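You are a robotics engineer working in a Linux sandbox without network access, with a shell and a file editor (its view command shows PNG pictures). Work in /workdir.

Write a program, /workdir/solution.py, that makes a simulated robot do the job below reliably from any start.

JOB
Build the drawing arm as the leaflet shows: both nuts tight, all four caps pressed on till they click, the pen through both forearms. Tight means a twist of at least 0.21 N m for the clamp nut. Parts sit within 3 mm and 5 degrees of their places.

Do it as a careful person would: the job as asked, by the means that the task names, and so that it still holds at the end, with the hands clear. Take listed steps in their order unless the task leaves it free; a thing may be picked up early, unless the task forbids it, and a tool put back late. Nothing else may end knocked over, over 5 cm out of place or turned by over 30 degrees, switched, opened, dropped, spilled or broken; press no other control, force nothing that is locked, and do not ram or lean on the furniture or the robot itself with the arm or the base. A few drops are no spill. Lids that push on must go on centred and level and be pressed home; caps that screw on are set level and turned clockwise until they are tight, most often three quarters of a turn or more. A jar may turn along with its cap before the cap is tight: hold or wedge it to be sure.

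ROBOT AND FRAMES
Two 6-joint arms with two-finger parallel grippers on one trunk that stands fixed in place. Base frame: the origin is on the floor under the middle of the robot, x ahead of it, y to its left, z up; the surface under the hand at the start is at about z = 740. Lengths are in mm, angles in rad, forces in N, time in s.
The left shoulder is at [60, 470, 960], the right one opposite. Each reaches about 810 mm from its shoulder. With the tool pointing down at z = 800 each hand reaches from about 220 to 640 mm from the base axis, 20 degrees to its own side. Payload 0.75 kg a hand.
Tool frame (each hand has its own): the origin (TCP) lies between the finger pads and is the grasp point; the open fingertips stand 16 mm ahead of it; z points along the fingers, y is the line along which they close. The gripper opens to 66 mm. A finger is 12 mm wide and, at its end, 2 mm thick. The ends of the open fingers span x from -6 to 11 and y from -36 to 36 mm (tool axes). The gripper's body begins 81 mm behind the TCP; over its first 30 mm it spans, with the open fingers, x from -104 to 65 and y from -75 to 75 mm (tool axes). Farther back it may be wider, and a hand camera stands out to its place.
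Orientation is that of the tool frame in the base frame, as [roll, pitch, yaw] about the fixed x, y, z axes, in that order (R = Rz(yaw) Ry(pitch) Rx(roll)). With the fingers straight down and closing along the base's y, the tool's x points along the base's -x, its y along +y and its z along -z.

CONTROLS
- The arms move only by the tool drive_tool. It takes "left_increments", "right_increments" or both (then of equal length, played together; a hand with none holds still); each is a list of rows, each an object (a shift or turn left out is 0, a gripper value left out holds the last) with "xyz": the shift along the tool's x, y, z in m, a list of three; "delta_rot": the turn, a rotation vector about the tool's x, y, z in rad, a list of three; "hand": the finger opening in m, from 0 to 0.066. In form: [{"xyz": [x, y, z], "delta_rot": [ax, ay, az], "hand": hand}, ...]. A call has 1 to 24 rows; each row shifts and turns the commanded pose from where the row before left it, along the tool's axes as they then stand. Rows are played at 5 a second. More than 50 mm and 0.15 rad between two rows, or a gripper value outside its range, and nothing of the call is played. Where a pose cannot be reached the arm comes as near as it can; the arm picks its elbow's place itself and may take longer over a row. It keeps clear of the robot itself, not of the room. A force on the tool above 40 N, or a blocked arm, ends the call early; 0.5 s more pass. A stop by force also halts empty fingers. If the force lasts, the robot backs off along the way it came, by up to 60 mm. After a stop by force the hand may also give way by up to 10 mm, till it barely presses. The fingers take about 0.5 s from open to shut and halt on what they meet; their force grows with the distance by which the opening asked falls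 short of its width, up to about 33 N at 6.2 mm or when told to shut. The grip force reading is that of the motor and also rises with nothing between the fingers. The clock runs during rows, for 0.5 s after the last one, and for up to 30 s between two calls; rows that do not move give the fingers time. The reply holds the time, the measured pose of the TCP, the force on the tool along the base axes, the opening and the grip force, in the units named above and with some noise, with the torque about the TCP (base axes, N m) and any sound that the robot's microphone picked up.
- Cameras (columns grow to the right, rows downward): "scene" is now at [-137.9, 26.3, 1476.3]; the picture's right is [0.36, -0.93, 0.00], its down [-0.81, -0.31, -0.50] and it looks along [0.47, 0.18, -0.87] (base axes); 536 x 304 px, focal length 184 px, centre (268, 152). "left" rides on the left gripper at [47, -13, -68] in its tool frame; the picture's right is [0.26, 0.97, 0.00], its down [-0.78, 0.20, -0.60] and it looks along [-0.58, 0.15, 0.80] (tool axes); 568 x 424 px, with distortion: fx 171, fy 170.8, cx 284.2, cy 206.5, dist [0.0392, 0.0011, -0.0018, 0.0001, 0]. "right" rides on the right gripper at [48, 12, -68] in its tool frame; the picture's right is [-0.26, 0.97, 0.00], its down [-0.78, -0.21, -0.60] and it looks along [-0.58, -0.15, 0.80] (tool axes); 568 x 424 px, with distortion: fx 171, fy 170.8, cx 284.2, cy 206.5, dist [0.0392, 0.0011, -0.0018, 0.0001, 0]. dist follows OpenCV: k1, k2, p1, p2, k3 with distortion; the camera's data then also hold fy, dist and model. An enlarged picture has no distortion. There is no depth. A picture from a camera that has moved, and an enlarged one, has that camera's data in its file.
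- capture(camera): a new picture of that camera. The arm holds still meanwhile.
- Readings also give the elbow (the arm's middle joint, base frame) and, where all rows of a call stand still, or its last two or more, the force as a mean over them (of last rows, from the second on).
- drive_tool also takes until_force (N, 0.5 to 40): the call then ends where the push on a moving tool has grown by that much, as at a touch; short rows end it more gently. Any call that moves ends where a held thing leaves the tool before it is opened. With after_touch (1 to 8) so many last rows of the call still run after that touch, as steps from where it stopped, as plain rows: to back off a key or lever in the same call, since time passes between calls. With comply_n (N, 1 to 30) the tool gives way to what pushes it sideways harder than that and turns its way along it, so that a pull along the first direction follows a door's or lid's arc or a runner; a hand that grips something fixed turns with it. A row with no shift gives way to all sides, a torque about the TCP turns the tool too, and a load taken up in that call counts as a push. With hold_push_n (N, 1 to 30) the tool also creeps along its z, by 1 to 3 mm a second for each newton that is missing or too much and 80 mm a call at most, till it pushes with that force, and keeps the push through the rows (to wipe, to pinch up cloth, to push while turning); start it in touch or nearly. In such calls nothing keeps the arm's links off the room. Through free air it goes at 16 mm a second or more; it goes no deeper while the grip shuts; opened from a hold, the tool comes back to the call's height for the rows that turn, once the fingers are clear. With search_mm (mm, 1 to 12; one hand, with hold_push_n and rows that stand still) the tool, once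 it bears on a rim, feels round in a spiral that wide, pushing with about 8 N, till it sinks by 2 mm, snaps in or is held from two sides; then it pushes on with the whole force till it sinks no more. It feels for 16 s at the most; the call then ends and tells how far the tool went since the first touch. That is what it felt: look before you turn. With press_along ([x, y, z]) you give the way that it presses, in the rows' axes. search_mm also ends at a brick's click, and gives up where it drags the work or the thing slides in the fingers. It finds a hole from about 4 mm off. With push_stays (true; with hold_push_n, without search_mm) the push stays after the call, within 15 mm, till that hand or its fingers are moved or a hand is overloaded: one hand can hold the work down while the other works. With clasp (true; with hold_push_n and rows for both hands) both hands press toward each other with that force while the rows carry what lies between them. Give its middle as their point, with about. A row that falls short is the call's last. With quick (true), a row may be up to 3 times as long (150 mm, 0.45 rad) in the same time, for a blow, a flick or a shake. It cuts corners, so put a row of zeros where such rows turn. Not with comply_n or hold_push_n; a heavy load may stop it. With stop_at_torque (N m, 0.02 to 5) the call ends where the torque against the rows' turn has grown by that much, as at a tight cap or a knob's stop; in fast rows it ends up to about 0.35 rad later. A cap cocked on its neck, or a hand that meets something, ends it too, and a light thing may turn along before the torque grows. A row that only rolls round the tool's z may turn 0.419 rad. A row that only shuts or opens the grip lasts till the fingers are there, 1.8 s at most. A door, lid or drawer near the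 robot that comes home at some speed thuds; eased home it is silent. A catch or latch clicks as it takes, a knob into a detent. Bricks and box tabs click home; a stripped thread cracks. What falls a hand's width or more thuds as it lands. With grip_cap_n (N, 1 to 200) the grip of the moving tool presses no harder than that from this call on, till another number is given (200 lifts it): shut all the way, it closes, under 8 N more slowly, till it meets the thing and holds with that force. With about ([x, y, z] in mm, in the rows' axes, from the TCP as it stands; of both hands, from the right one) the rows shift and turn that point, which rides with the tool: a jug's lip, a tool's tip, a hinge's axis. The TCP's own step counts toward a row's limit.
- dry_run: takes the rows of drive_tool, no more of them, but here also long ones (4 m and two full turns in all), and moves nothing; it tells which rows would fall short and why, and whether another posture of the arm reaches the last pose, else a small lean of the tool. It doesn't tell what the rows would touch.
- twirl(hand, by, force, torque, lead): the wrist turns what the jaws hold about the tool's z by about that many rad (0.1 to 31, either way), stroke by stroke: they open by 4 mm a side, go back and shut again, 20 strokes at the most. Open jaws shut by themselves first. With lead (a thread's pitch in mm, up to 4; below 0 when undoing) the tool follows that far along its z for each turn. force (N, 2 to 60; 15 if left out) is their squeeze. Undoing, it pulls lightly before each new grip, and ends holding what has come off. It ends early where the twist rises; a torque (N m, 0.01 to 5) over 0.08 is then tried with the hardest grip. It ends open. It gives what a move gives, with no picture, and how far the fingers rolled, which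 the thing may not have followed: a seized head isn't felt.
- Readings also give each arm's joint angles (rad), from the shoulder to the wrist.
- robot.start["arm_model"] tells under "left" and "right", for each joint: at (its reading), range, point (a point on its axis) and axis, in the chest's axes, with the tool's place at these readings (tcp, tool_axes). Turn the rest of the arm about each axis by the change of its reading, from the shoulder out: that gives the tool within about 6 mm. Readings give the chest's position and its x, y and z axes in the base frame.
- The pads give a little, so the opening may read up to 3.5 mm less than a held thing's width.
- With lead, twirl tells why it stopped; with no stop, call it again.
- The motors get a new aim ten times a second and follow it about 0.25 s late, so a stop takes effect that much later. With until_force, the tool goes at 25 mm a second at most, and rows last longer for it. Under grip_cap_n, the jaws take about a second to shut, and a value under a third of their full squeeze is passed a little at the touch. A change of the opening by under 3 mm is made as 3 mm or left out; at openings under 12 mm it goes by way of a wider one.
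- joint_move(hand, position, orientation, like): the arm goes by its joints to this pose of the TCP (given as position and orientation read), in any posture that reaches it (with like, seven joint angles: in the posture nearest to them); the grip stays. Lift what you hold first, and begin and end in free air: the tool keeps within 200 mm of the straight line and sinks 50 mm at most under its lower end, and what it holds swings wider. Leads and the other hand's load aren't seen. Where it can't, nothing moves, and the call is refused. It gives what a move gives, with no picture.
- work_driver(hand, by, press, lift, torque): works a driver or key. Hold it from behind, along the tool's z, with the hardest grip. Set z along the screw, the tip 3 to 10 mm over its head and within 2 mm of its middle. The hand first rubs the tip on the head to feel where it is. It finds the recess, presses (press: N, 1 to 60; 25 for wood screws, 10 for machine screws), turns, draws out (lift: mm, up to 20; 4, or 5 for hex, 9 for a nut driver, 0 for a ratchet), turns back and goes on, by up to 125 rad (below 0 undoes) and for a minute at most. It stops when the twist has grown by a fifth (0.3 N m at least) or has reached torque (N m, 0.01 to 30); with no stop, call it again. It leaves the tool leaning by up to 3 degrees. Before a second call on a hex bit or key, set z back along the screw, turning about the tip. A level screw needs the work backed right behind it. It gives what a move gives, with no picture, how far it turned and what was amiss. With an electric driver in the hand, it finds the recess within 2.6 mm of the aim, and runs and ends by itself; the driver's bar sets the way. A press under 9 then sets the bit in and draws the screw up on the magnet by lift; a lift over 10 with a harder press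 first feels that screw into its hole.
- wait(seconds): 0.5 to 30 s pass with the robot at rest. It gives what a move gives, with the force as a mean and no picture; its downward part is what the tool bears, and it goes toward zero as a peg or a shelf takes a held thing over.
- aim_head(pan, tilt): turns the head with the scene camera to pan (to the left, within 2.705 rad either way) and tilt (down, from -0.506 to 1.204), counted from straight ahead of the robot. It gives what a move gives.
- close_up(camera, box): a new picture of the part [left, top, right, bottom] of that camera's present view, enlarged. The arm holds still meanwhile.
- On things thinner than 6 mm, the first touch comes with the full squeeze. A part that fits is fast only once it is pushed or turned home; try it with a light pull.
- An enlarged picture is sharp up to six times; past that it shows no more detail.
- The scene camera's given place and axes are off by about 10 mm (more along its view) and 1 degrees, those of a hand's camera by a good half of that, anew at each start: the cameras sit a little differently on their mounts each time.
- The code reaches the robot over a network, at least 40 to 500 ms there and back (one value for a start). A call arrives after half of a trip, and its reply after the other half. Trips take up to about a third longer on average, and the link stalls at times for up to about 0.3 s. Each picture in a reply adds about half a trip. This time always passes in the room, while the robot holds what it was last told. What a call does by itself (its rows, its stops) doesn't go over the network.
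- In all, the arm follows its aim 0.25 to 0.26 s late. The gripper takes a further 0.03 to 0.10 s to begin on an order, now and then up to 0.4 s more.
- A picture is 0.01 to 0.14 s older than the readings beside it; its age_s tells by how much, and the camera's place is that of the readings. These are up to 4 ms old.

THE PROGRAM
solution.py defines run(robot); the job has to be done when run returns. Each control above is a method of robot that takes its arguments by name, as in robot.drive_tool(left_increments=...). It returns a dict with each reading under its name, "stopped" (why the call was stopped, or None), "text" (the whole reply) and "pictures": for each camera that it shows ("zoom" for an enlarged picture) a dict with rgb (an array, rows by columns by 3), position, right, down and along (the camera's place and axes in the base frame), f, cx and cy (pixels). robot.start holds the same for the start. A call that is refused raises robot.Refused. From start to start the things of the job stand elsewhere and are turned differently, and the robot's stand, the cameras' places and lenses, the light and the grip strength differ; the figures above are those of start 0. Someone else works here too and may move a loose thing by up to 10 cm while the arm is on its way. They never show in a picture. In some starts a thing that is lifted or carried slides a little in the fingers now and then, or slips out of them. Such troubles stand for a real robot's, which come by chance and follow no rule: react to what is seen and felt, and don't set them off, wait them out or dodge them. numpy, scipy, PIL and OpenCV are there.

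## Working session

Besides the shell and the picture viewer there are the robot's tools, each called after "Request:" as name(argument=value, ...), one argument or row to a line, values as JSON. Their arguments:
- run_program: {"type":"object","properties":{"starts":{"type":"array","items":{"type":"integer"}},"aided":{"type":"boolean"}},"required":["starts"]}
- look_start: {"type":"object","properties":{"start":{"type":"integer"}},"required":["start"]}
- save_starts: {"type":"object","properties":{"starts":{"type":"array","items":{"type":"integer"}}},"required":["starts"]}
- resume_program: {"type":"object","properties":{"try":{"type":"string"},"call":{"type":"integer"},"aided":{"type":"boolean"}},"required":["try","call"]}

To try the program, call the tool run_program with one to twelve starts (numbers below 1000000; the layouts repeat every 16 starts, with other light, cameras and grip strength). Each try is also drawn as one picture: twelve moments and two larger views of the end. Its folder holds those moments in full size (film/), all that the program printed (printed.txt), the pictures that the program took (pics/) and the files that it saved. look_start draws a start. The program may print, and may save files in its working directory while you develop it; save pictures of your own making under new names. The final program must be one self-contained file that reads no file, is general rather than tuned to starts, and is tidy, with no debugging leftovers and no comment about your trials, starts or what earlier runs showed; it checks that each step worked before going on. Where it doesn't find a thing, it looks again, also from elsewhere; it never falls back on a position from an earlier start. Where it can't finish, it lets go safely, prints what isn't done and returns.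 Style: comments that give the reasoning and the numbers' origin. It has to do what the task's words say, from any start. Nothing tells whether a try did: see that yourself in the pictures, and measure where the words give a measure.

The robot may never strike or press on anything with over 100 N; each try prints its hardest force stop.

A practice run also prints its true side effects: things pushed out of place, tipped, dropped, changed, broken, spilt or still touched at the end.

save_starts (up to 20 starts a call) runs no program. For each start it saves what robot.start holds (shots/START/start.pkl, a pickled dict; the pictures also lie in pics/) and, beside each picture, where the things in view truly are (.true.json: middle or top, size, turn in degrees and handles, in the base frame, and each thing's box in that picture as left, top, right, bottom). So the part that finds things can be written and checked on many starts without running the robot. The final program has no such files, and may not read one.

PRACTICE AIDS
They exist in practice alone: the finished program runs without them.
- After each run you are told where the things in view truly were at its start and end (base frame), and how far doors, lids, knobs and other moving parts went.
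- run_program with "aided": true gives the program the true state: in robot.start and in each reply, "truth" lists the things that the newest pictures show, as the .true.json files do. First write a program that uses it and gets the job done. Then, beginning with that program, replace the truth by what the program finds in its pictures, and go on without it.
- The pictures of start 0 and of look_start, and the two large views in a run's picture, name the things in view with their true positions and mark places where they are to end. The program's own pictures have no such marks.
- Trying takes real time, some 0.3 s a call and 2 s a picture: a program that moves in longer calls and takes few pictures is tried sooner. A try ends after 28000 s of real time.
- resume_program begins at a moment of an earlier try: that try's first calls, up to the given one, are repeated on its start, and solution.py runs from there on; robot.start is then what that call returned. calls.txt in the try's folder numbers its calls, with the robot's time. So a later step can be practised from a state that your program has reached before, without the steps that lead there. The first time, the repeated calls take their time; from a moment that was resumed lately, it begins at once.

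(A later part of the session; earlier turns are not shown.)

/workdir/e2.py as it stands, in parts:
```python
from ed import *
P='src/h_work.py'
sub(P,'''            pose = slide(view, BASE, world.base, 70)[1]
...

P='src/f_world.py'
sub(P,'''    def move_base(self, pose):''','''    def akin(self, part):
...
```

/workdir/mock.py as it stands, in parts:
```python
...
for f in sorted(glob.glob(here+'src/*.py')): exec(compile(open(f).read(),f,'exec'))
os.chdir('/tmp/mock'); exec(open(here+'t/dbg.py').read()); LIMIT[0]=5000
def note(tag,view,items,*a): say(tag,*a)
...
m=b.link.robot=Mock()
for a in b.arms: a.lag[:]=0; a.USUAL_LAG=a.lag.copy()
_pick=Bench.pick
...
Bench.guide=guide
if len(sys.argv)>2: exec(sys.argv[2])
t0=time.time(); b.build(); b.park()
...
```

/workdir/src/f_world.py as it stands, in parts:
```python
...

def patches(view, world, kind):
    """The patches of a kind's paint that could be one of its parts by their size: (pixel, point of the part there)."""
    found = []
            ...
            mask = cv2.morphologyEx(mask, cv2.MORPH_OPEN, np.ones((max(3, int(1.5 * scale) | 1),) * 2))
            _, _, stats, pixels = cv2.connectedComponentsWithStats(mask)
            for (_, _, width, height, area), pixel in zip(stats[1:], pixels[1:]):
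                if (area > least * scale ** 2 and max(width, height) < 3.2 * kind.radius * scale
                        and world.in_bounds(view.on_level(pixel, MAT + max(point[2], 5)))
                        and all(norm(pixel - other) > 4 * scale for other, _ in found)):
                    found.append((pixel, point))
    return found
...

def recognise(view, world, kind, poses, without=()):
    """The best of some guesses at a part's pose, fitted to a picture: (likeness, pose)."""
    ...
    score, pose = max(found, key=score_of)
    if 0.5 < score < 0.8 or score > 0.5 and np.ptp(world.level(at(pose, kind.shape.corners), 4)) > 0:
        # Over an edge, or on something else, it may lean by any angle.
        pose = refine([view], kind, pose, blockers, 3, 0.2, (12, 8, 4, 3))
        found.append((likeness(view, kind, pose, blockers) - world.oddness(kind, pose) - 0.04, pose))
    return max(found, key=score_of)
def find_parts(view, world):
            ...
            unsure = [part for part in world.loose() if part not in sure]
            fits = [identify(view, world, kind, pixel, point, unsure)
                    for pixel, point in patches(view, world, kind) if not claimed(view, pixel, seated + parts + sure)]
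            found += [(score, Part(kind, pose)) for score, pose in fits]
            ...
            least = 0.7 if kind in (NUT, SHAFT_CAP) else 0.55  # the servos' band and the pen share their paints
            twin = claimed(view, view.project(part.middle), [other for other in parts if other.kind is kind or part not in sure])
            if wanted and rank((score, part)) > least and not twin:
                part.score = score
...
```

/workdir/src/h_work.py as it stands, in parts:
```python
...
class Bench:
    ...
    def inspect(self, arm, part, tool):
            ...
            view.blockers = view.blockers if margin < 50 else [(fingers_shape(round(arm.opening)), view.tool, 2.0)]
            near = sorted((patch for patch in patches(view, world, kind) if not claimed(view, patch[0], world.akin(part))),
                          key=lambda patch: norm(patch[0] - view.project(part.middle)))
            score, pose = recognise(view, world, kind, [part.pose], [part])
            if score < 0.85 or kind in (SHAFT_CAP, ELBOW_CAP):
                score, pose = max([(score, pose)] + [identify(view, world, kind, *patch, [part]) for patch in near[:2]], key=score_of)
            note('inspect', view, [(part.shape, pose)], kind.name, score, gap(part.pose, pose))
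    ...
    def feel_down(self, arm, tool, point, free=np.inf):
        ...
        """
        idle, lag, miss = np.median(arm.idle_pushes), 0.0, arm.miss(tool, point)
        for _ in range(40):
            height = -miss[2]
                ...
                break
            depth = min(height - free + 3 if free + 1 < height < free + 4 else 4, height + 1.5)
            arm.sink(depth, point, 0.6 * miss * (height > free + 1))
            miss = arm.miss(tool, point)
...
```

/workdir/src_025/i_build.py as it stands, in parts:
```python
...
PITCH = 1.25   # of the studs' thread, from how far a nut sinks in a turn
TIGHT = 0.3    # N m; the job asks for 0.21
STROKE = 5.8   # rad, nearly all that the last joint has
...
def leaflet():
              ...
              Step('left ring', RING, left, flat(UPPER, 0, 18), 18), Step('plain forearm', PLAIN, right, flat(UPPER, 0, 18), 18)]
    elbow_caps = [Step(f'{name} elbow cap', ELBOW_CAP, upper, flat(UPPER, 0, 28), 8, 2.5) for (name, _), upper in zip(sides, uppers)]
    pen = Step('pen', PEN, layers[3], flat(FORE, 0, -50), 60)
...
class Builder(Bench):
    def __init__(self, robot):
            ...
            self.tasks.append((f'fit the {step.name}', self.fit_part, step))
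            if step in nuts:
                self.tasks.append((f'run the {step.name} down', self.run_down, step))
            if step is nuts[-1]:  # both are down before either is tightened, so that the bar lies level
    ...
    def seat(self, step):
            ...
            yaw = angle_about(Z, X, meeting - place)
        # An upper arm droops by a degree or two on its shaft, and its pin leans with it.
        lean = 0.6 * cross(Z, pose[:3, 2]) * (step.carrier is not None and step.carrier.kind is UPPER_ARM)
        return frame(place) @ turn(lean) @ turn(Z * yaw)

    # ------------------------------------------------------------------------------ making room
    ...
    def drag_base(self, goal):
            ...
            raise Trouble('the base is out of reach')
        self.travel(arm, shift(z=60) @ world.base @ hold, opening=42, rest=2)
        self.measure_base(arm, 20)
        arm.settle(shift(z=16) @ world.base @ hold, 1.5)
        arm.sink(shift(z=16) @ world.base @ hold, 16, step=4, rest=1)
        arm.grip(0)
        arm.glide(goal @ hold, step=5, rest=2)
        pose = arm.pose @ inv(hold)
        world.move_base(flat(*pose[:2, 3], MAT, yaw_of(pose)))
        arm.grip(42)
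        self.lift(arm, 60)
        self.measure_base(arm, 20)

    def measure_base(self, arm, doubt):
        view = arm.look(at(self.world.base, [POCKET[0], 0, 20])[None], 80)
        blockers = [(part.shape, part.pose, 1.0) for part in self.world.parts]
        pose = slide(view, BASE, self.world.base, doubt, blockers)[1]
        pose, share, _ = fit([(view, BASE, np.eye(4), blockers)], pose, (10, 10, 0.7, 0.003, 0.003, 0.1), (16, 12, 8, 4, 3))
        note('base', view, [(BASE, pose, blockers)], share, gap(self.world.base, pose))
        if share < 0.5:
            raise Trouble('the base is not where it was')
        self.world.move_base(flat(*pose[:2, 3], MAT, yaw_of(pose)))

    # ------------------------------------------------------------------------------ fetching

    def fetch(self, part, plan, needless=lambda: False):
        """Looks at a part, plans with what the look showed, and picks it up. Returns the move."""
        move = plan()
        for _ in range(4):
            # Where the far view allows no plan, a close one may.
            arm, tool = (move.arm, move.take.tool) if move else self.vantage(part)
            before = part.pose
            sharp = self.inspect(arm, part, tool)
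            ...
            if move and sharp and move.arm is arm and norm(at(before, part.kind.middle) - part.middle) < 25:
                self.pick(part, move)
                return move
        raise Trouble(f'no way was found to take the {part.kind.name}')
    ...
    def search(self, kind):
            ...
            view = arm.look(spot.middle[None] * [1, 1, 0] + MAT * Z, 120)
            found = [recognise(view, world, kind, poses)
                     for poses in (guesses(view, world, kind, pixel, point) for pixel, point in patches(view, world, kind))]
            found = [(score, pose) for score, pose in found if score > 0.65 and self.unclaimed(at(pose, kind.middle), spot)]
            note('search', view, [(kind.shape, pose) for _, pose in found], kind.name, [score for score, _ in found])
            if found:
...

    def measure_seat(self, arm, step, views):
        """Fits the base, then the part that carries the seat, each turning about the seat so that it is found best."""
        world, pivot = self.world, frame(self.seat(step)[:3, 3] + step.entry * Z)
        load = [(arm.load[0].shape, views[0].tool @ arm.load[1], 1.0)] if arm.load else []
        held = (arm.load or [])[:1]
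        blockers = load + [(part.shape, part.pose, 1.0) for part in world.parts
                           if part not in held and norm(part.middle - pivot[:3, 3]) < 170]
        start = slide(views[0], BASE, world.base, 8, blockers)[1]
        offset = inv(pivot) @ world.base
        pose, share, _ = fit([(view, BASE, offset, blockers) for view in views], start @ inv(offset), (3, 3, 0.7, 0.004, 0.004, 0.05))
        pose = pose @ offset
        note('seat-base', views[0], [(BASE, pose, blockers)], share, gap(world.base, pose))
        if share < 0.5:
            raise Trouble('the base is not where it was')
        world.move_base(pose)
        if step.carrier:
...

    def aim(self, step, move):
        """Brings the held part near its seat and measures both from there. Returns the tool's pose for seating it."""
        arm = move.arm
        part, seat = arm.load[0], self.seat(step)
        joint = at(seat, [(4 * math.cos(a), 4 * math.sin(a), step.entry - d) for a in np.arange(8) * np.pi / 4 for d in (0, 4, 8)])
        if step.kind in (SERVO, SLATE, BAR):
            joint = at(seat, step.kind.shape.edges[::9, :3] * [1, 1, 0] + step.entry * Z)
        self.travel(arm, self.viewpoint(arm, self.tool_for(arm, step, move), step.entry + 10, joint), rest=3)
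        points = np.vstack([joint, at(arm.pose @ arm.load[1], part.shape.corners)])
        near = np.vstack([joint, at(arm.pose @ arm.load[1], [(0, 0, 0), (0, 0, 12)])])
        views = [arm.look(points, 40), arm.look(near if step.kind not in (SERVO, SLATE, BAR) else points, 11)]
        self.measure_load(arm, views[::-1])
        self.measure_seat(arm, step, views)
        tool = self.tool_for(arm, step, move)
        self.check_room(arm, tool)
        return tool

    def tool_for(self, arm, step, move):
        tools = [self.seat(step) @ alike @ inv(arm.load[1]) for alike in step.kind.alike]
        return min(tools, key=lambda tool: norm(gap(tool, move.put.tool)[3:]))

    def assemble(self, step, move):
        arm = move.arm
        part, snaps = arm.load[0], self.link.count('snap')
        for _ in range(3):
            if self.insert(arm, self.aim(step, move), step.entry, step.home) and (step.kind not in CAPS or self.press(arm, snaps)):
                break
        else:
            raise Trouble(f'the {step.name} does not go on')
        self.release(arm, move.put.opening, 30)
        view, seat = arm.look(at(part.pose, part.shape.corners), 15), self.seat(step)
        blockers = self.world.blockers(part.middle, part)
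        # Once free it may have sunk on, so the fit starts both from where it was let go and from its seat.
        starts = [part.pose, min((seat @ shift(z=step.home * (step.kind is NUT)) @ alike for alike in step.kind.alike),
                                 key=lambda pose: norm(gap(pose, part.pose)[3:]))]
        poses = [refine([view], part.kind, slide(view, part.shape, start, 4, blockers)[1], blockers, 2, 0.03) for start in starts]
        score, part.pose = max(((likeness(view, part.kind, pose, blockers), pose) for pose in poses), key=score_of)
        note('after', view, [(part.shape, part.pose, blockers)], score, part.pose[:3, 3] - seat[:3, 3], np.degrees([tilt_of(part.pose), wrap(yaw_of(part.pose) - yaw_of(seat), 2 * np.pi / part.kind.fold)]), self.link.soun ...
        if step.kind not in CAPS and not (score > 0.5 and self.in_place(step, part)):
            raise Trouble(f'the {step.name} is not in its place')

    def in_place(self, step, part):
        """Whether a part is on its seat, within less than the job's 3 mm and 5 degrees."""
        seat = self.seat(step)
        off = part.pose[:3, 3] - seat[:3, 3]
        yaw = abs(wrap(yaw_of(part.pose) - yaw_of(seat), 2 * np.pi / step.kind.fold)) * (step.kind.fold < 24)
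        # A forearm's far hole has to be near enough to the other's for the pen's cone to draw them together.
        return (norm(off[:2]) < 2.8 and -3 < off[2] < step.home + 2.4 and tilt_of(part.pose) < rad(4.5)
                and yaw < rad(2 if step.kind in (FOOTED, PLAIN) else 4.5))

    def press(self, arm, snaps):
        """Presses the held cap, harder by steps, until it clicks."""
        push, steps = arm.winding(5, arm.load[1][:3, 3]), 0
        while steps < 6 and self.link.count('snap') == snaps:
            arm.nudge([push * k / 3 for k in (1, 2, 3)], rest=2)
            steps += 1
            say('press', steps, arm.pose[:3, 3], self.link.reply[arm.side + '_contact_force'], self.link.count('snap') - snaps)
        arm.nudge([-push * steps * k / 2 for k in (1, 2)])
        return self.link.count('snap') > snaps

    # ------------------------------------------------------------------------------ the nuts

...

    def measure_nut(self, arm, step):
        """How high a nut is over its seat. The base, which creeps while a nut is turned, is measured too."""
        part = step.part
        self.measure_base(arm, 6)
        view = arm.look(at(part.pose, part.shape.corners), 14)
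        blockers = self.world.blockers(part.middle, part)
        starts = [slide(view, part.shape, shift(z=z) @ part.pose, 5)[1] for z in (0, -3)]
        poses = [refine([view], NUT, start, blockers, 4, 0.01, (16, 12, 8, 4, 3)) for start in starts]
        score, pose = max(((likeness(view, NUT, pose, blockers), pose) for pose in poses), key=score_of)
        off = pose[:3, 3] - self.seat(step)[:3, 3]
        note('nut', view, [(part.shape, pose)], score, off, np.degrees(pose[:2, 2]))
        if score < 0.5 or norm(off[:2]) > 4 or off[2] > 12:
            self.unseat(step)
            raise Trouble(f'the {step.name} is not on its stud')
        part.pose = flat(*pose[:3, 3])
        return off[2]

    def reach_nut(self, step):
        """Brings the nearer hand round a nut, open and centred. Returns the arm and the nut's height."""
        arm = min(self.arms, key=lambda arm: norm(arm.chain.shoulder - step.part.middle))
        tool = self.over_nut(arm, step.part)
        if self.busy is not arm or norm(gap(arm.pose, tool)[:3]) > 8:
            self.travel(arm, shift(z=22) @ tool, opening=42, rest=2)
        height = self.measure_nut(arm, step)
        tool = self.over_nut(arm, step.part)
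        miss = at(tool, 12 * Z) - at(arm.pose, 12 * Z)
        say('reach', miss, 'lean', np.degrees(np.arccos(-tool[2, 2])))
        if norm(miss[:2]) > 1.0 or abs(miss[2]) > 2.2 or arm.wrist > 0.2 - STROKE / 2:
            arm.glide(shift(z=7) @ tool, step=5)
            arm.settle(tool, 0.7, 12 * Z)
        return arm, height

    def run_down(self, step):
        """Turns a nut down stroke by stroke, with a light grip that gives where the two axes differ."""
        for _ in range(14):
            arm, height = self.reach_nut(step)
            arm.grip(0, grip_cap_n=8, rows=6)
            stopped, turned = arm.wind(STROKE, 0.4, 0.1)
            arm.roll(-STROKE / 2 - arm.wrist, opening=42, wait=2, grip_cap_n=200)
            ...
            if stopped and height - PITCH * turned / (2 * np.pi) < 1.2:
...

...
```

```bash
cd /workdir && cat > e3.py <<'EOF'
from ed import *
P='src/h_work.py'
sub(P,'''        idle, lag, miss = np.median(arm.idle_pushes), 0.0, arm.miss(tool, point)
''','''        usual, lag, miss = np.median(arm.idle_pushes), 0.0, arm.miss(tool, point)
        idle = np.clip(arm.idle_pushes[-1], usual, usual + 1.5)
''')
sub(P,'''            depth = min(height - free + 3 if free + 1 < height < free + 4 else 4, height + 1.5)
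''','''            depth = height - free + 3 if free + 1 < height < free + 4 else np.clip(5 + idle - arm.push, 2, 4)
            depth = min(depth, height + 1.5)
''')
P='src/i_build.py'
sub(P,"flat(UPPER, 0, 28), 8, 2.5) for","flat(UPPER, 0, 28), 8, -0.5) for")
sub(P,'''        # An upper arm droops by a degree or two on its shaft, and its pin leans with it.
        lean = 0.6 * cross(Z, pose[:3, 2]) * (step.carrier is not None and step.carrier.kind is UPPER_ARM)
        return frame(place) @ turn(lean) @ turn(Z * yaw)
''','''        if step.carrier and step.carrier.kind is UPPER_ARM:
            # An upper arm droops by a degree or two on its shaft, more under a touch, and its pin leans with it.
            return frame(place) @ turn(cross(Z, pose[:3, 2]) + rad(0.5) * pose[:3, 1]) @ turn(Z * yaw)
        return flat(*place, yaw)
''')
cut(P,'        self.travel(arm, shift(z=60) @ world.base @ hold','    # ------------------------------------------------------------------------------ fetching','''        self.travel(arm, shift(z=60) @ world.base @ hold, opening=42, rest=2)
        self.measure_base(arm)
        arm.settle(shift(z=16) @ world.base @ hold, 2)
        arm.descend(world.base @ hold)
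        arm.grip(0)
        arm.glide(goal @ hold, step=5, rest=2)
        pose = arm.pose @ inv(hold)
        world.move_base(flat(*pose[:2, 3], MAT, yaw_of(pose)))
        self.lift(arm, 60, opening=42, wait=4)
        self.measure_base(arm)

    def measure_base(self, arm):
        self.fit_base([arm.look(at(self.world.base, [POCKET[0], 0, 20])[None], 80)], at(self.world.base, [POCKET[0], 0, 20]))

    def fit_base(self, views, point, load=()):
        """Finds the base, which slides at a touch, anew. It is fitted turning about the point that matters most."""
        world, known, offset = self.world, self.world.base, frame(-point) @ self.world.base
        for reach, yaws in ((8, [0]), (35, np.arange(-7, 8) * 0.04)):
            starts = [frame(point) @ turn(Z * yaw) @ offset for yaw in yaws]
            world.move_base(max((slide(views[0], BASE, start, reach, [*load, *world.riders()]) for start in starts), key=score_of)[1])
            blockers = [*load] + [(part.shape, part.pose, 1.0) for part in world.parts
                                  if norm(part.middle - point) < 170 and not (self.busy.load and self.busy.load[0] is part)]
            pose, share, _ = fit([(view, BASE, offset, blockers) for view in views], world.base @ inv(offset),
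                                 (5, 5, 0.7, 0.004, 0.004, 0.08), (12, 8, 4, 3))
            note('base', views[0], [(BASE, pose @ offset, blockers)], share, gap(known, pose @ offset))
            world.move_base(pose @ offset if share > 0.55 else known)
            if share > 0.55:
                return
        raise Trouble('the base is not where it was')

''')
sub(P,"                self.pick(part, move)\n                return move","                self.take(part, move)\n                self.lift(arm, lift)\n                return move")
sub(P,"    def fetch(self, part, plan, needless=lambda: False):","    def fetch(self, part, plan, needless=lambda: False, lift=14):")
sub(P,"                self.lift(arm, lift)\n","                if lift:\n                    self.lift(arm, lift)\n")
cut(P,"            found = [recognise(view, world, kind, poses)","            note('search'",'''            others = world.akin(spot)
            found = [identify(view, world, kind, *patch) for patch in patches(view, world, kind) if not claimed(view, patch[0], others)]
            found = [(score, pose) for score, pose in found if score > (0.55 if kind is SERVO else 0.65)]
''')
cut(P,'    def measure_seat(self','    def aim(self','''    def measure_seat(self, arm, step, views):
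        """Fits the base, then the part that carries the seat, each turning about the seat so that it is found best."""
        world, held = self.world, (arm.load or [])[:1]
        load = [(arm.load[0].shape, views[0].tool @ arm.load[1], 1.0)] if arm.load else []
        self.fit_base(views, self.seat(step)[:3, 3] + step.entry * Z, load)
        if step.carrier:
            part = step.carrier.part
            blockers = load + world.blockers(part.middle, part, *held)
            offset = frame(-self.seat(step)[:3, 3] - step.entry * Z) @ part.pose
            start = slide(views[0], part.shape, part.pose, 5, blockers)[1]
            pose, share, _ = fit([(view, part.shape, offset, blockers) for view in views], start @ inv(offset), (2, 2, 0.5, 0.01, 0.01, 0.05))
            note('carrier', views[-1], [(part.shape, pose @ offset, blockers)], share, gap(part.pose, pose @ offset), np.degrees(tilt_of(pose @ offset)))
            part.pose = pose @ offset

''')
cut(P,'    def aim(self','    def tool_for(self','''    def aim(self, step, move):
        """Brings the held part near its seat and measures both from there. Returns the tool's pose for seating it."""
        arm, boxy = move.arm, step.kind in (SERVO, SLATE, BAR)
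        for _ in range(2):
            seat = self.seat(step)
            joint = at(seat, step.kind.shape.edges[::9, :3] * [1, 1, 0] + step.entry * Z if boxy else
                       [(4 * math.cos(a), 4 * math.sin(a), step.entry - d) for a in np.arange(8) * np.pi / 4 for d in (0, 4, 8)])
            self.travel(arm, self.viewpoint(arm, self.tool_for(arm, step, move), step.entry + 12, joint), rest=3)
            points = np.vstack([joint, at(arm.pose @ arm.load[1], step.kind.shape.corners)])
            near = points if boxy else np.vstack([joint, at(arm.pose @ arm.load[1], [(0, 0, 0), (0, 0, 12)])])
            views = [arm.look(points, 40), arm.look(near, 11)]
            self.measure_load(arm, views[::-1])
            self.measure_seat(arm, step, views)
            if norm(gap(seat, self.seat(step))[:2]) < 9:  # else the seat is outside the closer picture
                break
        tool = self.tool_for(arm, step, move)
        self.check_room(arm, tool)
        return tool

''')
cut(P,'    def assemble(self','    # ------------------------------------------------------------------------------ the nuts','''    def assemble(self, step, move):
        arm = move.arm
        part, snaps = arm.load[0], self.link.count('snap')
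        for _ in range(4):
            if self.insert(arm, self.aim(step, move), step.entry, step.home) and (step.kind not in CAPS or self.press(arm, snaps)):
                break
        else:
            raise Trouble(f'the {step.name} does not go on')
        self.release(arm, move.put.opening, 30)
        self.check(arm, step, part)

    def check(self, arm, step, part):
        """Looks whether a part that was just let go sits in its place."""
        views = [arm.look(at(part.pose, part.shape.corners), margin) for margin in (45, 15)]
        self.measure_seat(arm, step, views)
        seat, blockers = self.seat(step), self.world.blockers(part.middle, part)
        # Once free it may have sunk on, so the fit starts both from where it was let go and from its seat.
        starts = [part.pose, min((seat @ shift(z=step.home * (step.kind is NUT)) @ alike for alike in step.kind.alike),
                                 key=lambda pose: norm(gap(pose, part.pose)[3:]))]
        poses = [refine(views[1:], part.kind, slide(views[1], part.shape, start, 4, blockers)[1], blockers, 2, 0.03) for start in starts]
        score, part.pose = max(((likeness(views[1], part.kind, pose, blockers), pose) for pose in poses), key=score_of)
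        note('after', views[1], [(part.shape, part.pose, blockers)], score, part.pose[:3, 3] - seat[:3, 3], np.degrees([tilt_of(part.pose), wrap(yaw_of(part.pose) - yaw_of(seat), 2 * np.pi / part.kind.fold)]))
        if step.kind not in CAPS and not (score > 0.45 and self.in_place(step, part)):
            raise Trouble(f'the {step.name} is not in its place')

    def in_place(self, step, part):
        """Whether a part is on its seat. The fits leave it under a millimetre of play, so one that has missed lies
        far too high or far aside; the limits are the camera's errors. A slate that has missed rests on a 4 mm guide."""
        seat = self.seat(step)
        off = part.pose[:3, 3] - seat[:3, 3]
        yaw = abs(wrap(yaw_of(part.pose) - yaw_of(seat), 2 * np.pi / step.kind.fold)) * (step.kind.fold < 24)
        if step.kind is SLATE and at(part.pose, part.shape.corners)[:, 2].max() > seat[2, 3] + 6 + 2.6:
            return False
        # A forearm's far hole has to be near enough to the other's for the pen's cone to draw them together.
        return (norm(off[:2]) < (3.5 if step.kind is PEN else 5) and -4 < off[2] < step.home + 3 and tilt_of(part.pose) < rad(6)
                and yaw < rad(2 if step.kind in (FOOTED, PLAIN) else 7))

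    def press(self, arm, snaps):
        """Presses the held cap, harder by steps, until it clicks."""
        push, steps = arm.winding(3.5, arm.load[1][:3, 3]), 0
        while steps < 9 and self.link.count('snap') == snaps:
            arm.nudge([push * k / 2 for k in (1, 2)], rest=2)
            steps += 1
            say('press', steps, arm.pose[:3, 3], arm.push, self.link.count('snap') - snaps)
        arm.nudge([-push * steps * k / 2 for k in (1, 2)])
        return self.link.count('snap') > snaps

    def press_again(self, step):
        """Presses a cap that has been levered loose back home, where it sits."""
        part, snaps = step.part, self.link.count('snap')
        self.unseat(step)
        move = self.fetch(part, lambda: plan_move(self.arms, Terrain(self.world, part), part.kind, [part.pose], [part.pose]), lift=0)
        say('loose cap at', part.pose[:3, 3] - self.seat(step)[:3, 3])
        pressed = self.in_place(step, part) and self.press(move.arm, snaps)
        self.release(move.arm, move.put.opening, 30)
        if not pressed:
            raise Trouble(f'the {step.name} does not click')
        part.seated, step.part = True, part
        self.done.add(f'fit the {step.name}')

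''')
cut(P,'    def measure_nut(self','    # ------------------------------------------------------------------------------ the whole job','''    def measure_nut(self, arm, step):
        """How high a nut is over its seat. Where it is not on its stud's axis, the base has crept and is measured anew."""
        part = step.part
        for again in (True, False):
            view = arm.look(at(part.pose, part.shape.corners), 14)
            blockers = self.world.blockers(part.middle, part)
            starts = [slide(view, part.shape, shift(z=z) @ part.pose, 6)[1] for z in (0, -3)]
            poses = [refine([view], NUT, start, blockers, 4, 0.01, (16, 12, 8, 4, 3)) for start in starts]
            score, pose = max(((likeness(view, NUT, pose, blockers), pose) for pose in poses), key=score_of)
            off = pose[:3, 3] - self.seat(step)[:3, 3]
            note('nut', view, [(part.shape, pose)], score, off, np.degrees(pose[:2, 2]))
            if score > 0.55 and norm(off[:2]) < (2.5 if again else 4) and off[2] < 12:
                part.pose = flat(*pose[:3, 3])
                return off[2]
            if again:
                self.measure_base(arm)
        self.unseat(step)
        raise Trouble(f'the {step.name} is not on its stud')

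    def reach_nut(self, step):
        """Brings the nearer hand round a nut, open and centred. Returns the arm and the nut's height."""
        arm = min(self.arms, key=lambda arm: norm(arm.chain.shoulder - step.part.middle))
        above = shift(z=18) @ self.over_nut(arm, step.part)
        if self.busy is not arm or norm(gap(arm.pose, above) / [15, 15, 15, 0.2, 0.2, 0.2]) > 1:
            self.travel(arm, above, opening=42, rest=2)
        height = self.measure_nut(arm, step)
        tool = self.over_nut(arm, step.part)
        arm.settle(shift(z=9) @ tool, 1.4, 12 * Z)
        arm.descend(tool, 12 * Z)
        say('reach', arm.miss(tool, 12 * Z)[:3], 'lean', np.degrees(np.arccos(-tool[2, 2])))
        return arm, height

    def leave_nut(self, arm):
        """Opens and rises before rolling back: the hand sags during a stroke, and would sweep the base along."""
        self.lift(arm, 20, opening=42, wait=4, grip_cap_n=200)
        arm.roll(-STROKE / 2 - arm.wrist)

    def run_down(self, step):
        """Turns a nut down stroke by stroke, with a light grip that gives where the two axes differ."""
        for _ in range(14):
            arm, height = self.reach_nut(step)
            arm.grip(0, grip_cap_n=8, rows=6)
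            stopped, turned = arm.wind(STROKE, 0.4, 0.1)
            self.leave_nut(arm)
            step.part.pose = shift(z=-PITCH * turned / (2 * np.pi)) @ step.part.pose
            if stopped and height - PITCH * turned / (2 * np.pi) < 1.2:
                return
        raise Trouble(f'the {step.name} does not go down')

    def tighten(self, step):
        """Turns a nut slowly with the full grip, and then by hairs, until the wrist stands still under the twist."""
        for _ in range(3):
            arm, height = self.reach_nut(step)
            if height > 2:
                break
            arm.grip(0)
            tight = False
            for _ in range(14):
                if tight or arm.wrist > STROKE / 2 - 0.6:
                    break
                if arm.wind(0.45, 0.02, 0.3 - np.clip(arm.torque - 0.05, 0, 0.2))[0]:
                    tight = self.strain_nut(arm)
            self.leave_nut(arm)
            if tight:
                return
        self.done.discard(f'run the {step.name} down')
        raise Trouble(f'the {step.name} is not tight')

    def strain_nut(self, arm):
        """Winds the wrist up like a spring (15 N m / rad) against a nut. Returns whether the nut has borne the twist."""
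        for _ in range(5):
            before = arm.wrist
            arm.roll(np.clip((TIGHT + 0.03 - arm.torque) / 15, 0.005, 0.02), 0.007)
            say('strain', arm.torque, np.degrees(arm.wrist - before))
            if arm.torque > TIGHT:
                return True
        return False

''')
sub(P,"TIGHT = 0.3    # N m; the job asks for 0.21","TIGHT = 0.37   # N m as read: the job's 0.21, the joint's friction, and a third to spare")
sub(P,'''                work(step)
                self.done.add(name)
                checkpoint(self, name)
''','''                pops = self.link.count('pop')
                work(step)
                self.done.add(name)
                checkpoint(self, name)
                if self.link.count('pop') > pops and step.carrier and step.carrier.kind is UPPER_ARM:
                    self.press_again(next(cap for cap in self.steps if cap.kind is SHAFT_CAP and cap.carrier is step.carrier.carrier))
''')
P='t/dbg.py'
sub(P,"    return _call(self,name,**a)\n","    r=_call(self,name,**a)\n    if r.get('heard'): say('HEARD',r['heard'])\n    return r\n")
sub(P,"('foot','mount','zero','lag','aim','gain')","('foot','mount','zero','bias','idle_pushes','aim','gain')")
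sub(P,"def _recorded(self,aims,opening=None,**o):\n    _play(self,aims,opening,**o)","def _recorded(self,aims,opening=None,wait=0,**o):\n    _play(self,aims,opening,wait,**o)")
P='mock.py'
cut(P,"for a in b.arms: a.lag[:]=0","if len(sys.argv)>2",'''Arm.SAG=Arm.FRICTION=np.zeros(6); Arm.push=property(lambda s:2.3); Arm.torque=property(lambda s:0.4)
_take=Bench.take
def take(self,part,move): m.width=move.grasp.width; _take(self,part,move); m.width=None
Bench.take=take
def identify(view,world,kind,*a): return 0.0,np.eye(4)
''')
EOF
python3 e3.py && ls runs/025_start12/ck_* | head -3 && python3 mock.py runs/025_start12/$(ls runs/025_start12 | grep ck_ | sort -t_ -k2 -n | head -1)
```

```text
runs/025_start12/ck_132.pkl
runs/025_start12/ck_334.pkl
runs/025_start12/ck_359.pkl
next [] 732 133
123 
 left servo | 135 move left True 0.47 lean 20.00 [0.0 0.0 20.0] 36 36 | 148 
 right servo | 159 move right True 0.28 lean 20.00 [0.0 0.0 20.0] 36 36 | 174 
 slate | 185 move left True 0.12 lean 5.00 [0.0 0.0 5.5] 66 66 | 197 
 clamp bar | 210 move right True 0.48 lean 25.00 [0.0 0.0 5.5] 34 34 | 227 
 left nut | 238 move left True 1.48 lean -10.00 [0.0 0.0 7.5] 44 44 | 308 
 right nut | 319 move right True 0.79 lean -5.00 [0.0 0.0 7.5] 44 44 | 415 
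 left upper arm | 423 move left True 1.38 lean -15.00 [18.0 0.0 5.5] 34 34 | 439 
 right upper arm | 448 move left False 0.86 lean 15.00 [0.0 0.0 7.0] 34 34 | 467 move right True 1.85 lean -5.00 [0.0 0.0 10.5] 34 25 | 483 
 left shaft cap | 494 move left True 0.19 lean 20.00 [0.0 0.0 6.5] 34 34 | 510 
 right shaft cap | 521 move left True 0.67 lean 30.00 [0.0 0.0 6.5] 34 34 | 537 
 right ring | 547 move right True 0.02 lean 5.43 [0.0 0.0 5.5] 34 34 | 565 
 footed forearm | 577 move left True 0.43 lean 0.01 [22.0 0.0 6.0] 30 30 | 594 
 left ring | 604 move right True 1.06 lean 24.75 [0.0 0.0 5.5] 34 34 | 619 
 plain forearm | 629 move right True 0.40 lean 0.01 [22.0 0.0 6.0] 30 30 | 644 
 left elbow cap | 652 move right True 1.07 lean 24.75 [0.0 0.0 6.5] 31 31 | 667 
 right elbow cap | 677 move right True 0.52 lean 5.43 [0.0 0.0 6.5] 31 31 | 692 
 pen | 702 move right True 0.01 lean 5.00 [0.0 0.0 88.0] 27 27 | 
```

```bash
cd /workdir && cat > e4.py <<'EOF'
from ed import *
P='src/i_build.py'
sub(P,'''                pops = self.link.count('pop')
                work(step)
                self.done.add(name)
                checkpoint(self, name)
                if self.link.count('pop') > pops and step.carrier and step.carrier.kind is UPPER_ARM:
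                    self.press_again(next(cap for cap in self.steps if cap.kind is SHAFT_CAP and cap.carrier is step.carrier.carrier))
''','''                work(step)
                self.done.add(name)
                checkpoint(self, name)
''')
sub(P,"            name, work, step = self.undone()[0]\n","            (name, work, step), pops = self.undone()[0], self.link.count('pop')\n")
sub(P,'''                muddled = True
''','''                muddled = True
            if self.link.count('pop') > pops and step and step.carrier and step.carrier.kind is UPPER_ARM:
                # A push on an elbow's pin has levered the cap on that arm's shaft loose.
                self.done.discard(f'press the {step.carrier.name.split()[0]} shaft cap home')
''')
sub(P,'''            if step in nuts:
''','''            if step.kind is SHAFT_CAP:
                self.tasks.append((f'press the {step.name} home', self.press_again, step))
            if step in nuts:
''')
sub(P,'''            part.seated, step.part = True, part
            return
''','''            part.seated, step.part = True, part
            self.done.add(f'press the {step.name} home')
            return
''')
EOF
python3 e4.py; cat dev.py | head -60; grep -n "inspect\|TROUBLE\|search" runs/025_start12/log.txt | tail -14 | cut -c1-120;  grep -n "inspect\|TROUBLE\|search" runs/025_start2/log.txt | tail -14 | cut -c1-120
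```

```text
import pickle, sys, glob
for f in sorted(glob.glob('/workdir/src/*.py')): exec(compile(open(f).read(),f,'exec'))
from mont import mont
def draw(view,items,scale=1,rot=True):
    im=cv2.resize(view.rgb[...,::-1].copy(),None,fx=scale,fy=scale,interpolation=cv2.INTER_CUBIC)
    for it in items:
        sh,pose=it[:2]; bl=it[2] if len(it)>2 else ()
        _,px,n,o=edge_samples(view,sh,pose,bl)
        for p,oo in zip(px,o):
            q=tuple(int(round(v)) for v in (p+.5)*scale-.5)
            cv2.circle(im,q,0 if scale<2 else 1,(255,0,255) if oo else (0,0,255),-1)
    return cv2.rotate(im,cv2.ROTATE_180) if rot else im
def refine_dims(make,dims,views,poses,free,reaches=(6,4,3,2),spread=(30,30,30,.1,.1,.1),blockers=None):
    """alternate pose fit and dimension fit (numeric)"""
    dims=dict(dims)
    for reach in reaches:
        sh=make(**dims)
        poses=[fit([(v,sh,np.eye(4),())],p,spread,(reach,reach))[0] for v,p in zip(views,poses)]
        H=np.zeros((len(free)+6*len(views),)*2); g=np.zeros(len(H))
        for k,(v,p) in enumerate(zip(views,poses)):
            pt,px,n,o=edge_samples(v,sh,p)
            pl,st=edge_candidates(v,px,n,reach)
            w=st*np.exp(-.5*(pl/max(reach/3,.7))**2); w/=w.sum(1,keepdims=True)+.15
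            J=np.zeros((len(pt),len(H)))
            for j,name in enumerate(free):
                d=dict(dims); d[name]+=0.02
                pt2,px2,_,_=edge_samples(v,make(**d),p)
                from scipy.spatial import cKDTree
                dist,idx=cKDTree(pt2).query(pt)
                J[:,j]=np.where(dist<0.1,((px2[idx]-px)*n).sum(1)/0.02,0)
            for j in range(6):
                e=np.zeros(6); e[j]=1e-3 if j<3 else 1e-5
                J[:,len(free)+6*k+j]=((v.project(at(p@untwist(e),pt))-px)*n).sum(1)/e[j]
            H+=J.T@(J*w.sum(1,keepdims=True)); g+=J.T@(w*pl).sum(1)
        H+=np.diag([1.]*len(free)+list(1/np.square(spread))*len(views))
        x=np.linalg.solve(H,g)
        for j,name in enumerate(free): dims[name]+=x[j]
        poses=[p@untwist(x[len(free)+6*k:][:6]) for k,p in enumerate(poses)]
    sd=np.sqrt(np.diag(np.linalg.inv(H)))
    print(' '.join(f'{n}={dims[n]:.2f}({sd[j]*.5:.2f})' for j,n in enumerate(free)))
    return dims,poses
def coarse(v,sh,p,reach=60):
    best=None
    for sc in (0.94,0.97,1,1.03,1.06):
        c=at(p,sh.corners.mean(0)); q=frame((c-v.pose[:3,3])*(sc-1))@p
        _,px,n,o=edge_samples(v,sh,q)
        d,s=slide(v,(px,n),reach)
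        z=at(inv(v.pose),at(q,sh.corners.mean(0)))[2]
        q=frame(v.pose[:3,:3]@np.r_[d*z/v.f,0])@q
        q,share=fit([(v,sh,np.eye(4),())],q,(20,20,20,.04,.04,.04))
        if best is None or share>best[0]: best=(share,q)
    return best[1]
def defaults(make):
    import inspect
    return {k:v.default for k,v in inspect.signature(make).parameters.items()}
BOARD={**{k:(465,50) for k in(0,6,9,11)},1:(465,0),2:(465,0),3:(515,-100),4:(515,-50),5:(465,-50),14:(465,-50),7:(515,0),10:(515,0),8:(465,-100),12:(415,-100),13:(565,-150),15:(565,-50)}
import json, os
def note(*a): pass
def say(*a,**k): print(*a)
def load_ck(path):
460:911 inspect footed forearm 0.93 [-0.9 1.0 0.2 0.5 0.3 -0.0]
468:922 TROUBLE fit the footed forearm: the left arm was stopped: stopped in row 7 (left hand): the held thing left the 
470:940 inspect footed forearm 0.44 [-3.3 -1.1 -3.0 11.9 3.4 -22.2]
471:941 inspect footed forearm 0.61 [-79.8 -69.2 6.5 3.0 18.3 157.9]
472:941 TROUBLE fit the footed forearm: the footed forearm is not where it was
474:960 inspect footed forearm 0.41 [-74.7 -34.0 37.1 -110.5 137.5 -18.6]
475:961 inspect footed forearm 0.49 [-84.3 -71.0 -2.5 -4.5 16.6 157.3]
476:961 TROUBLE fit the footed forearm: the footed forearm is not where it was
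478:980 inspect footed forearm 0.37 [10.0 0.8 -1.9 -44.7 -66.7 -12.4]
479:981 inspect footed forearm 0.53 [-81.8 -68.1 6.4 -3.8 16.4 155.8]
480:981 TROUBLE fit the footed forearm: the footed forearm is not where it was
482:1000 inspect footed forearm 0.34 [-88.3 -31.1 -3.1 1.1 14.8 117.8]
483:1001 inspect footed forearm 0.53 [12.4 1.0 19.7 -96.8 -119.4 20.8]
484:1001 TROUBLE fit the footed forearm: the footed forearm is not where it was
271:639 search nut []
272:643 search nut [0.7]
273:648 inspect nut 0.25 [3.5 -10.3 -0.3 0.1 -0.0 -1.7]
274:649 inspect nut 0.81 [-19.2 -107.1 0.0 -0.0 0.0 0.0]
275:654 inspect nut 0.38 [-8.9 1.5 -0.0 0.0 0.0 -1.1]
276:655 inspect nut 0.40 [-3.2 0.8 -0.1 -0.0 0.0 -10.5]
277:655 TROUBLE fit the left nut: the nut is not where it was
279:670 search nut []
280:674 search nut [0.7]
281:679 inspect nut 0.27 [4.1 -10.0 0.2 0.0 -0.1 -0.0]
282:680 inspect nut 0.87 [10.7 -85.4 -0.9 1.3 -4.1 -0.0]
283:685 inspect nut 0.32 [1.1 7.8 -0.2 0.0 0.1 -8.1]
284:686 inspect nut 0.44 [1.7 7.9 -0.2 -0.0 -0.0 -1.8]
285:686 TROUBLE fit the left nut: the nut is not where it was
```

```bash
cd /workdir && sed -n 60,100p dev.py && cat > an35.py <<'EOF'
from dev import *
import time
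ims=[]
for run,kind,calls in (('025_start12',FOOTED,(940,941,961)),('025_start2',NUT,(639,643,649,655,686))):
    for c in calls:
        b,arm,v=view_at(run,c); w=b.world
        # base may have crept: refit
        part=[p for p in w.loose() if p.kind is kind]
        t=time.time(); 
        found=[identify(v,w,kind,*patch,part) for patch in patches(v,w,kind) if not claimed(v,patch[0],[p for p in w.parts if p.seated and p.kind.paints[0]==kind.paints[0]])]
        print(run,c,[(round(s,2),np.round(p[:3,3]),round(np.degrees(tilt_of(p)))) for s,p in found],round(time.time()-t,1))
        cv2.imwrite(f'/tmp/id{c}.png',draw(v,[(kind.shape,p) for s,p in found if s>0.4])); ims.append(f'/tmp/id{c}.png')
import os; os.system('python3 mont.py /tmp/m.png '+' '.join(ims)+' -c 4 -s 0.8')
EOF
python3 an35.py
```

```text
def load_ck(path):
    g=dict(globals()); src=open('/workdir/t/dbg.py').read().replace("open('log.txt','w')","open('/tmp/log.txt','w')"); exec(src,g); return g['restore'](None,path)
def pic(run,n,cam='zoom'):
    j=json.load(open(f'/workdir/runs/{run}/pics/{n:03d}_{cam}.json')); j['rgb']=cv2.imread(f'/workdir/runs/{run}/pics/{n:03d}_{cam}.png')[...,::-1].copy(); return j
def hand_view(arm,p):
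    view=View(p,arm.gain); view.angles=arm.chain.inverse(view.pose@inv(arm.given_mount)); view.tool=arm.pose_at(view.angles); view.pose=view.tool@arm.mount; return view
np.set_printoptions(suppress=True,linewidth=200,precision=2)
def tw(p): return twist(p)*[1,1,1,57.3,57.3,57.3]
def pic_at(run,call):
    calls=[int(l.split()[0]) for l in open(f'/workdir/runs/{run}/calls.txt') if 'close_up' in l or 'capture' in l]
    files=sorted((f for f in os.listdir(f'/workdir/runs/{run}/pics') if f.endswith('.png') and not f.startswith('000')),key=lambda f:int(f.split('_')[0]))
    n,cam=files[calls.index(call)][:-4].split('_'); return pic(run,int(n),cam)
def ck_before(run,call):
    ns=[int(f.split('ck_')[1][:-4]) for f in glob.glob(f'/workdir/runs/{run}/ck_*.pkl')]
    return load_ck(f'/workdir/runs/{run}/ck_{max(n for n in ns if n<=call)}.pkl')
def view_at(run,call,b=None):
    b=b or ck_before(run,call); p=pic_at(run,call)
    R=pickle.load(open(f'/workdir/runs/{run}/rec.pkl','rb')); side=[r for r in R if r[0]<call][-1][1]
    arm=b.arms[side=='right']; return b,arm,hand_view(arm,p)
025_start12 940 [(0.51, array([465., 159., 749.]), 32)] 4.3
025_start12 941 [(0.48, array([393.,  98., 770.]), 176)] 3.8
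025_start12 961 [(0.6, array([378.,  85., 779.]), 169)] 3.6
025_start2 639 [(0.89, array([471.,  46., 760.]), 0)] 0.2
025_start2 643 [(0.62, array([488.,  82., 774.]), 90)] 0.9
025_start2 649 [(0.74, array([493., -12., 760.]), 0)] 1.2
025_start2 655 [] 0.0
025_start2 686 [] 0.0
```

View /tmp/m.png

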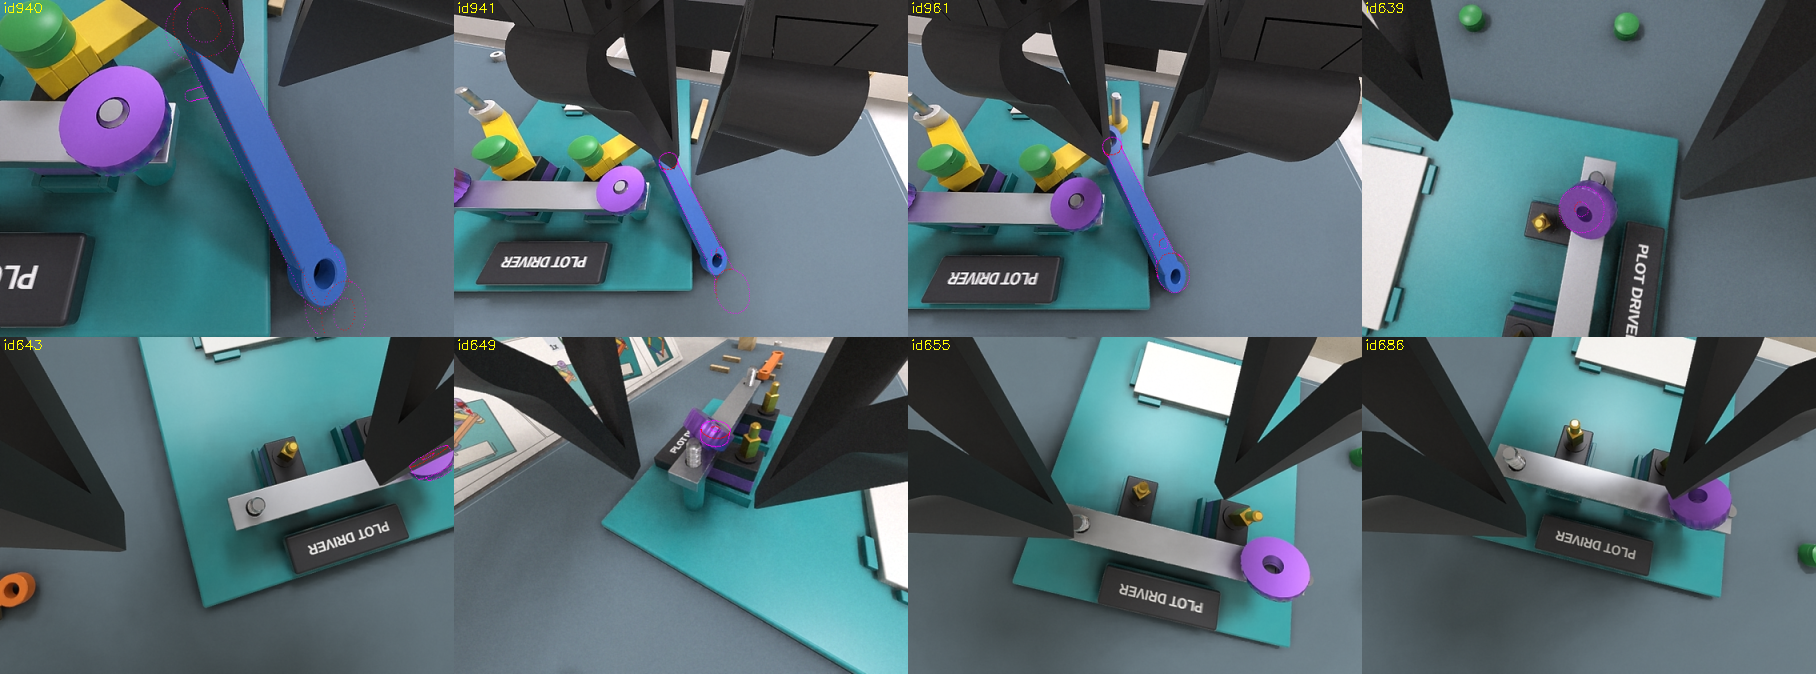

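```bash
cd /workdir && cat > e5.py <<'EOF'
from ed import *
P='src/f_world.py'
sub(P,'''def patches(view, world, kind):
    """The patches of a kind's paint that could be one of its parts by their size: (pixel, point of the part there)."""''',
'''Patch = collections.namedtuple('Patch', 'pixel point sample')  # its middle, the point of the part there, some of its pixels


def patches(view, world, kind):
    """The patches of a kind's paint that could be one of its parts by their size."""''')
sub(P,'''            _, _, stats, pixels = cv2.connectedComponentsWithStats(mask)
            for (_, _, width, height, area), pixel in zip(stats[1:], pixels[1:]):
''','''            _, labels, stats, pixels = cv2.connectedComponentsWithStats(mask)
            for label, ((_, _, width, height, area), pixel) in list(enumerate(zip(stats, pixels)))[1:]:
''')
sub(P,'''                        and all(norm(pixel - other) > 4 * scale for other, _ in found)):
                    found.append((pixel, point))''','''                        and all(norm(pixel - other.pixel) > 4 * scale for other in found)):
                    found.append(Patch(pixel, point, np.argwhere(labels == label)[::area // 150 + 1, ::-1]))''')
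cut(P,'def identify(view','def recognise(view','''def explained(view, world, patch, part, without):
    """The share of a patch in which a part would show, and nothing else stands before it."""
    eye, rays = view.pose[:3, 3], view.rays(patch.sample)
    shown = part.shape.hides(at(inv(part.pose), eye + 3000 * rays), at(inv(part.pose), eye), 1.0)
    near = eye + rays * at(inv(view.pose) @ part.pose, part.shape.corners)[:, 2].min()
    for shape, pose, _ in world.blockers(part.middle, part, *without):
        shown &= ~shape.hides(at(inv(pose), near), at(inv(pose), eye), -1.5)
    return shown.mean()


def identify(view, world, kind, patch, without=()):
    """The likeliest pose of a part that shows as a patch: (likeness, pose)."""
    def judged(score, pose):
        return score - 0.6 * max(0.85 - explained(view, world, patch, Part(kind, pose), without), 0), pose

    found = [judged(*recognise(view, world, kind, guesses(view, world, kind, *patch[:2]), without))]
    if found[0][0] < 0.85 and world.parts:  # it may have fallen onto something
        poses = propped(view, Terrain(world, *without), kind, *patch[:2])
        blockers = world.blockers(at(poses[0], kind.middle), *without)
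        slid = sorted((judged(*slide(view, kind.shape, pose, 5 + 0.3 * kind.radius, blockers)) for pose in poses), key=score_of)
        for _, pose in slid[-10:]:
            pose = loosely(view, kind, pose, blockers)
            found.append(judged(likeness(view, kind, pose, blockers) - world.oddness(kind, pose) - 0.04, pose))
    return max(found, key=score_of)


def loosely(view, kind, pose, blockers):
    """Fits a part that may lean by any angle."""
    for _ in range(2):
        pose = refine([view], kind, slide(view, kind.shape, pose, 0.2 * kind.radius, blockers)[1], blockers, 3, 0.2, (16, 12, 8, 4, 3))
    return pose


def claimed(view, world, patch, parts):
    """Whether a patch shows one of these parts."""
    return any(explained(view, world, patch, part, ()) > 0.7 for part in parts)


''')
sub(P,'''    if 0.5 < score < 0.8 or score > 0.5 and np.ptp(world.level(at(pose, kind.shape.corners), 4)) > 0:
        # Over an edge, or on something else, it may lean by any angle.
        pose = refine([view], kind, pose, blockers, 3, 0.2, (12, 8, 4, 3))
''','''    if 0.3 < score < 0.8 or score > 0.5 and np.ptp(world.level(at(pose, kind.shape.corners), 4)) > 0:  # over an edge, perhaps
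        pose = loosely(view, kind, pose, blockers)
''')
sub(P,'''            fits = [identify(view, world, kind, pixel, point, unsure)
                    for pixel, point in patches(view, world, kind) if not claimed(view, pixel, seated + parts + sure)]''',
'''            fits = [identify(view, world, kind, patch, unsure)
                    for patch in patches(view, world, kind) if not claimed(view, world, patch, seated + parts + sure)]''')
sub(P,'''            twin = claimed(view, view.project(part.middle), [other for other in parts if other.kind is kind or part not in sure])
''','''            twin = any(view.shows(view.project([part.middle]), other.shape, other.pose)[0] or norm(other.middle - part.middle) < 8
                       for other in parts if other.kind is kind or part not in sure)
''')
P='src/h_work.py'
sub(P,'''if not claimed(view, patch[0], world.akin(part))),
                          key=lambda patch: norm(patch[0] - view.project(part.middle)))''','''if not claimed(view, world, patch, world.akin(part))),
                          key=lambda patch: norm(patch.pixel - view.project(part.middle)))''')
sub(P,"identify(view, world, kind, *patch, [part])","identify(view, world, kind, patch, [part])")
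P='src/i_build.py'
sub(P,"identify(view, world, kind, *patch) for patch in patches(view, world, kind) if not claimed(view, patch[0], others)]","identify(view, world, kind, patch) for patch in patches(view, world, kind) if not claimed(view, world, patch, others)]")
EOF
python3 e5.py; cat >> dev.py <<'EOF'
def survey_at(run,call,b):
    L=[l for l in open(f'/workdir/runs/{run}/calls.txt')]
    sc=[int(l.split()[0]) for l in L if 'close_up' in l and 'scene' in l]
    first=min(c for c in sc if c>=call); cs=[first]
    while cs[-1]+1 in sc: cs.append(cs[-1]+1)
    v=View(stitch([pic_at(run,c) for c in cs])); v.pose,v.gain=b.eye,b.gain; return v
EOF
grep close_up runs/025_start12/calls.txt | tail -22 | head -3 | cut -c1-150
sed -i 's/identify(v,w,kind,\*patch,part)/identify(v,w,kind,patch,part)/; s/claimed(v,patch\[0\],/claimed(v,w,patch,/' an35.py; python3 an35.py
cat > an36.py <<'EOF'
from dev import *
import time
ims=[]
for run,call,kind in (('025_start12',922,FOOTED),('025_start2',587,NUT),('025_start0',166,SLATE),('025_start12',379,SLATE),('025_start11',473,NUT)):
    b=ck_before(run,call); w=b.world; v=survey_at(run,call,b); t=time.time(); old=w.base
    w.move_base(max((slide(v, BASE, w.base @ turn(Z * yaw), 115) for yaw in np.arange(-14, 15) * 0.05), key=score_of)[1])
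    pose = fit([(v, BASE, np.eye(4), w.riders())], w.base, (20, 20, 0.1, 1e-4, 1e-4, 0.2), (16, 12, 8, 4, 3))[0]
    w.move_base(flat(*pose[:2, 3], MAT, yaw_of(pose)))
    parts=find_parts(v,w)
    print(run,'base moved',tw(inv(old)@w.base),len(parts),len(w.loose()),round(time.time()-t),[(p.kind.name,round(p.score,2),np.round(p.pose[:3,3]),round(np.degrees(tilt_of(p.pose)))) for p in parts if p not in w.parts])
    im=draw(v,[(BASE,w.base)]+[(p.shape,p.pose) for p in parts],2,rot=False); c=(2*v.project(w.base[:3,3])).astype(int)
    cv2.imwrite(f'/tmp/sv{len(ims)}.png',im[max(c[1]-230,0):c[1]+200,max(c[0]-330,0):c[0]+330]); ims.append(f'/tmp/sv{len(ims)}.png')
import os; os.system('python3 mont.py /tmp/m2.png '+' '.join(ims)+' -c 3 -s 1')
EOF
python3 an36.py
```

```text
990 2293.3 s close_up
991 2293.7 s close_up
992 2294.1 s close_up
025_start12 940 [(0.64, array([456., 151., 751.]), 34)] 8.1
025_start12 941 [(0.62, array([458., 159., 742.]), 150)] 6.5
025_start12 961 [(0.71, array([456., 151., 755.]), 31)] 7.5
025_start2 639 [(0.84, array([478.,  51., 808.]), 37)] 2.3
025_start2 643 [(0.51, array([487.,  53., 822.]), 99)] 1.9
025_start2 649 [(np.float64(0.46), array([463.,  68., 822.]), 89)] 2.3
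025_start2 655 [] 0.0
025_start2 686 [] 0.0Traceback (most recent call last):
  File "/workdir/an36.py", line 5, in <module>
    b=ck_before(run,call); w=b.world; v=survey_at(run,call,b); t=time.time(); old=w.base
                                        ~~~~~~~~~^^^^^^^^^^^^
  File "/workdir/dev.py", line 82, in survey_at
    first=min(c for c in sc if c>=call); cs=[first]
ValueError: min() iterable argument is empty
```

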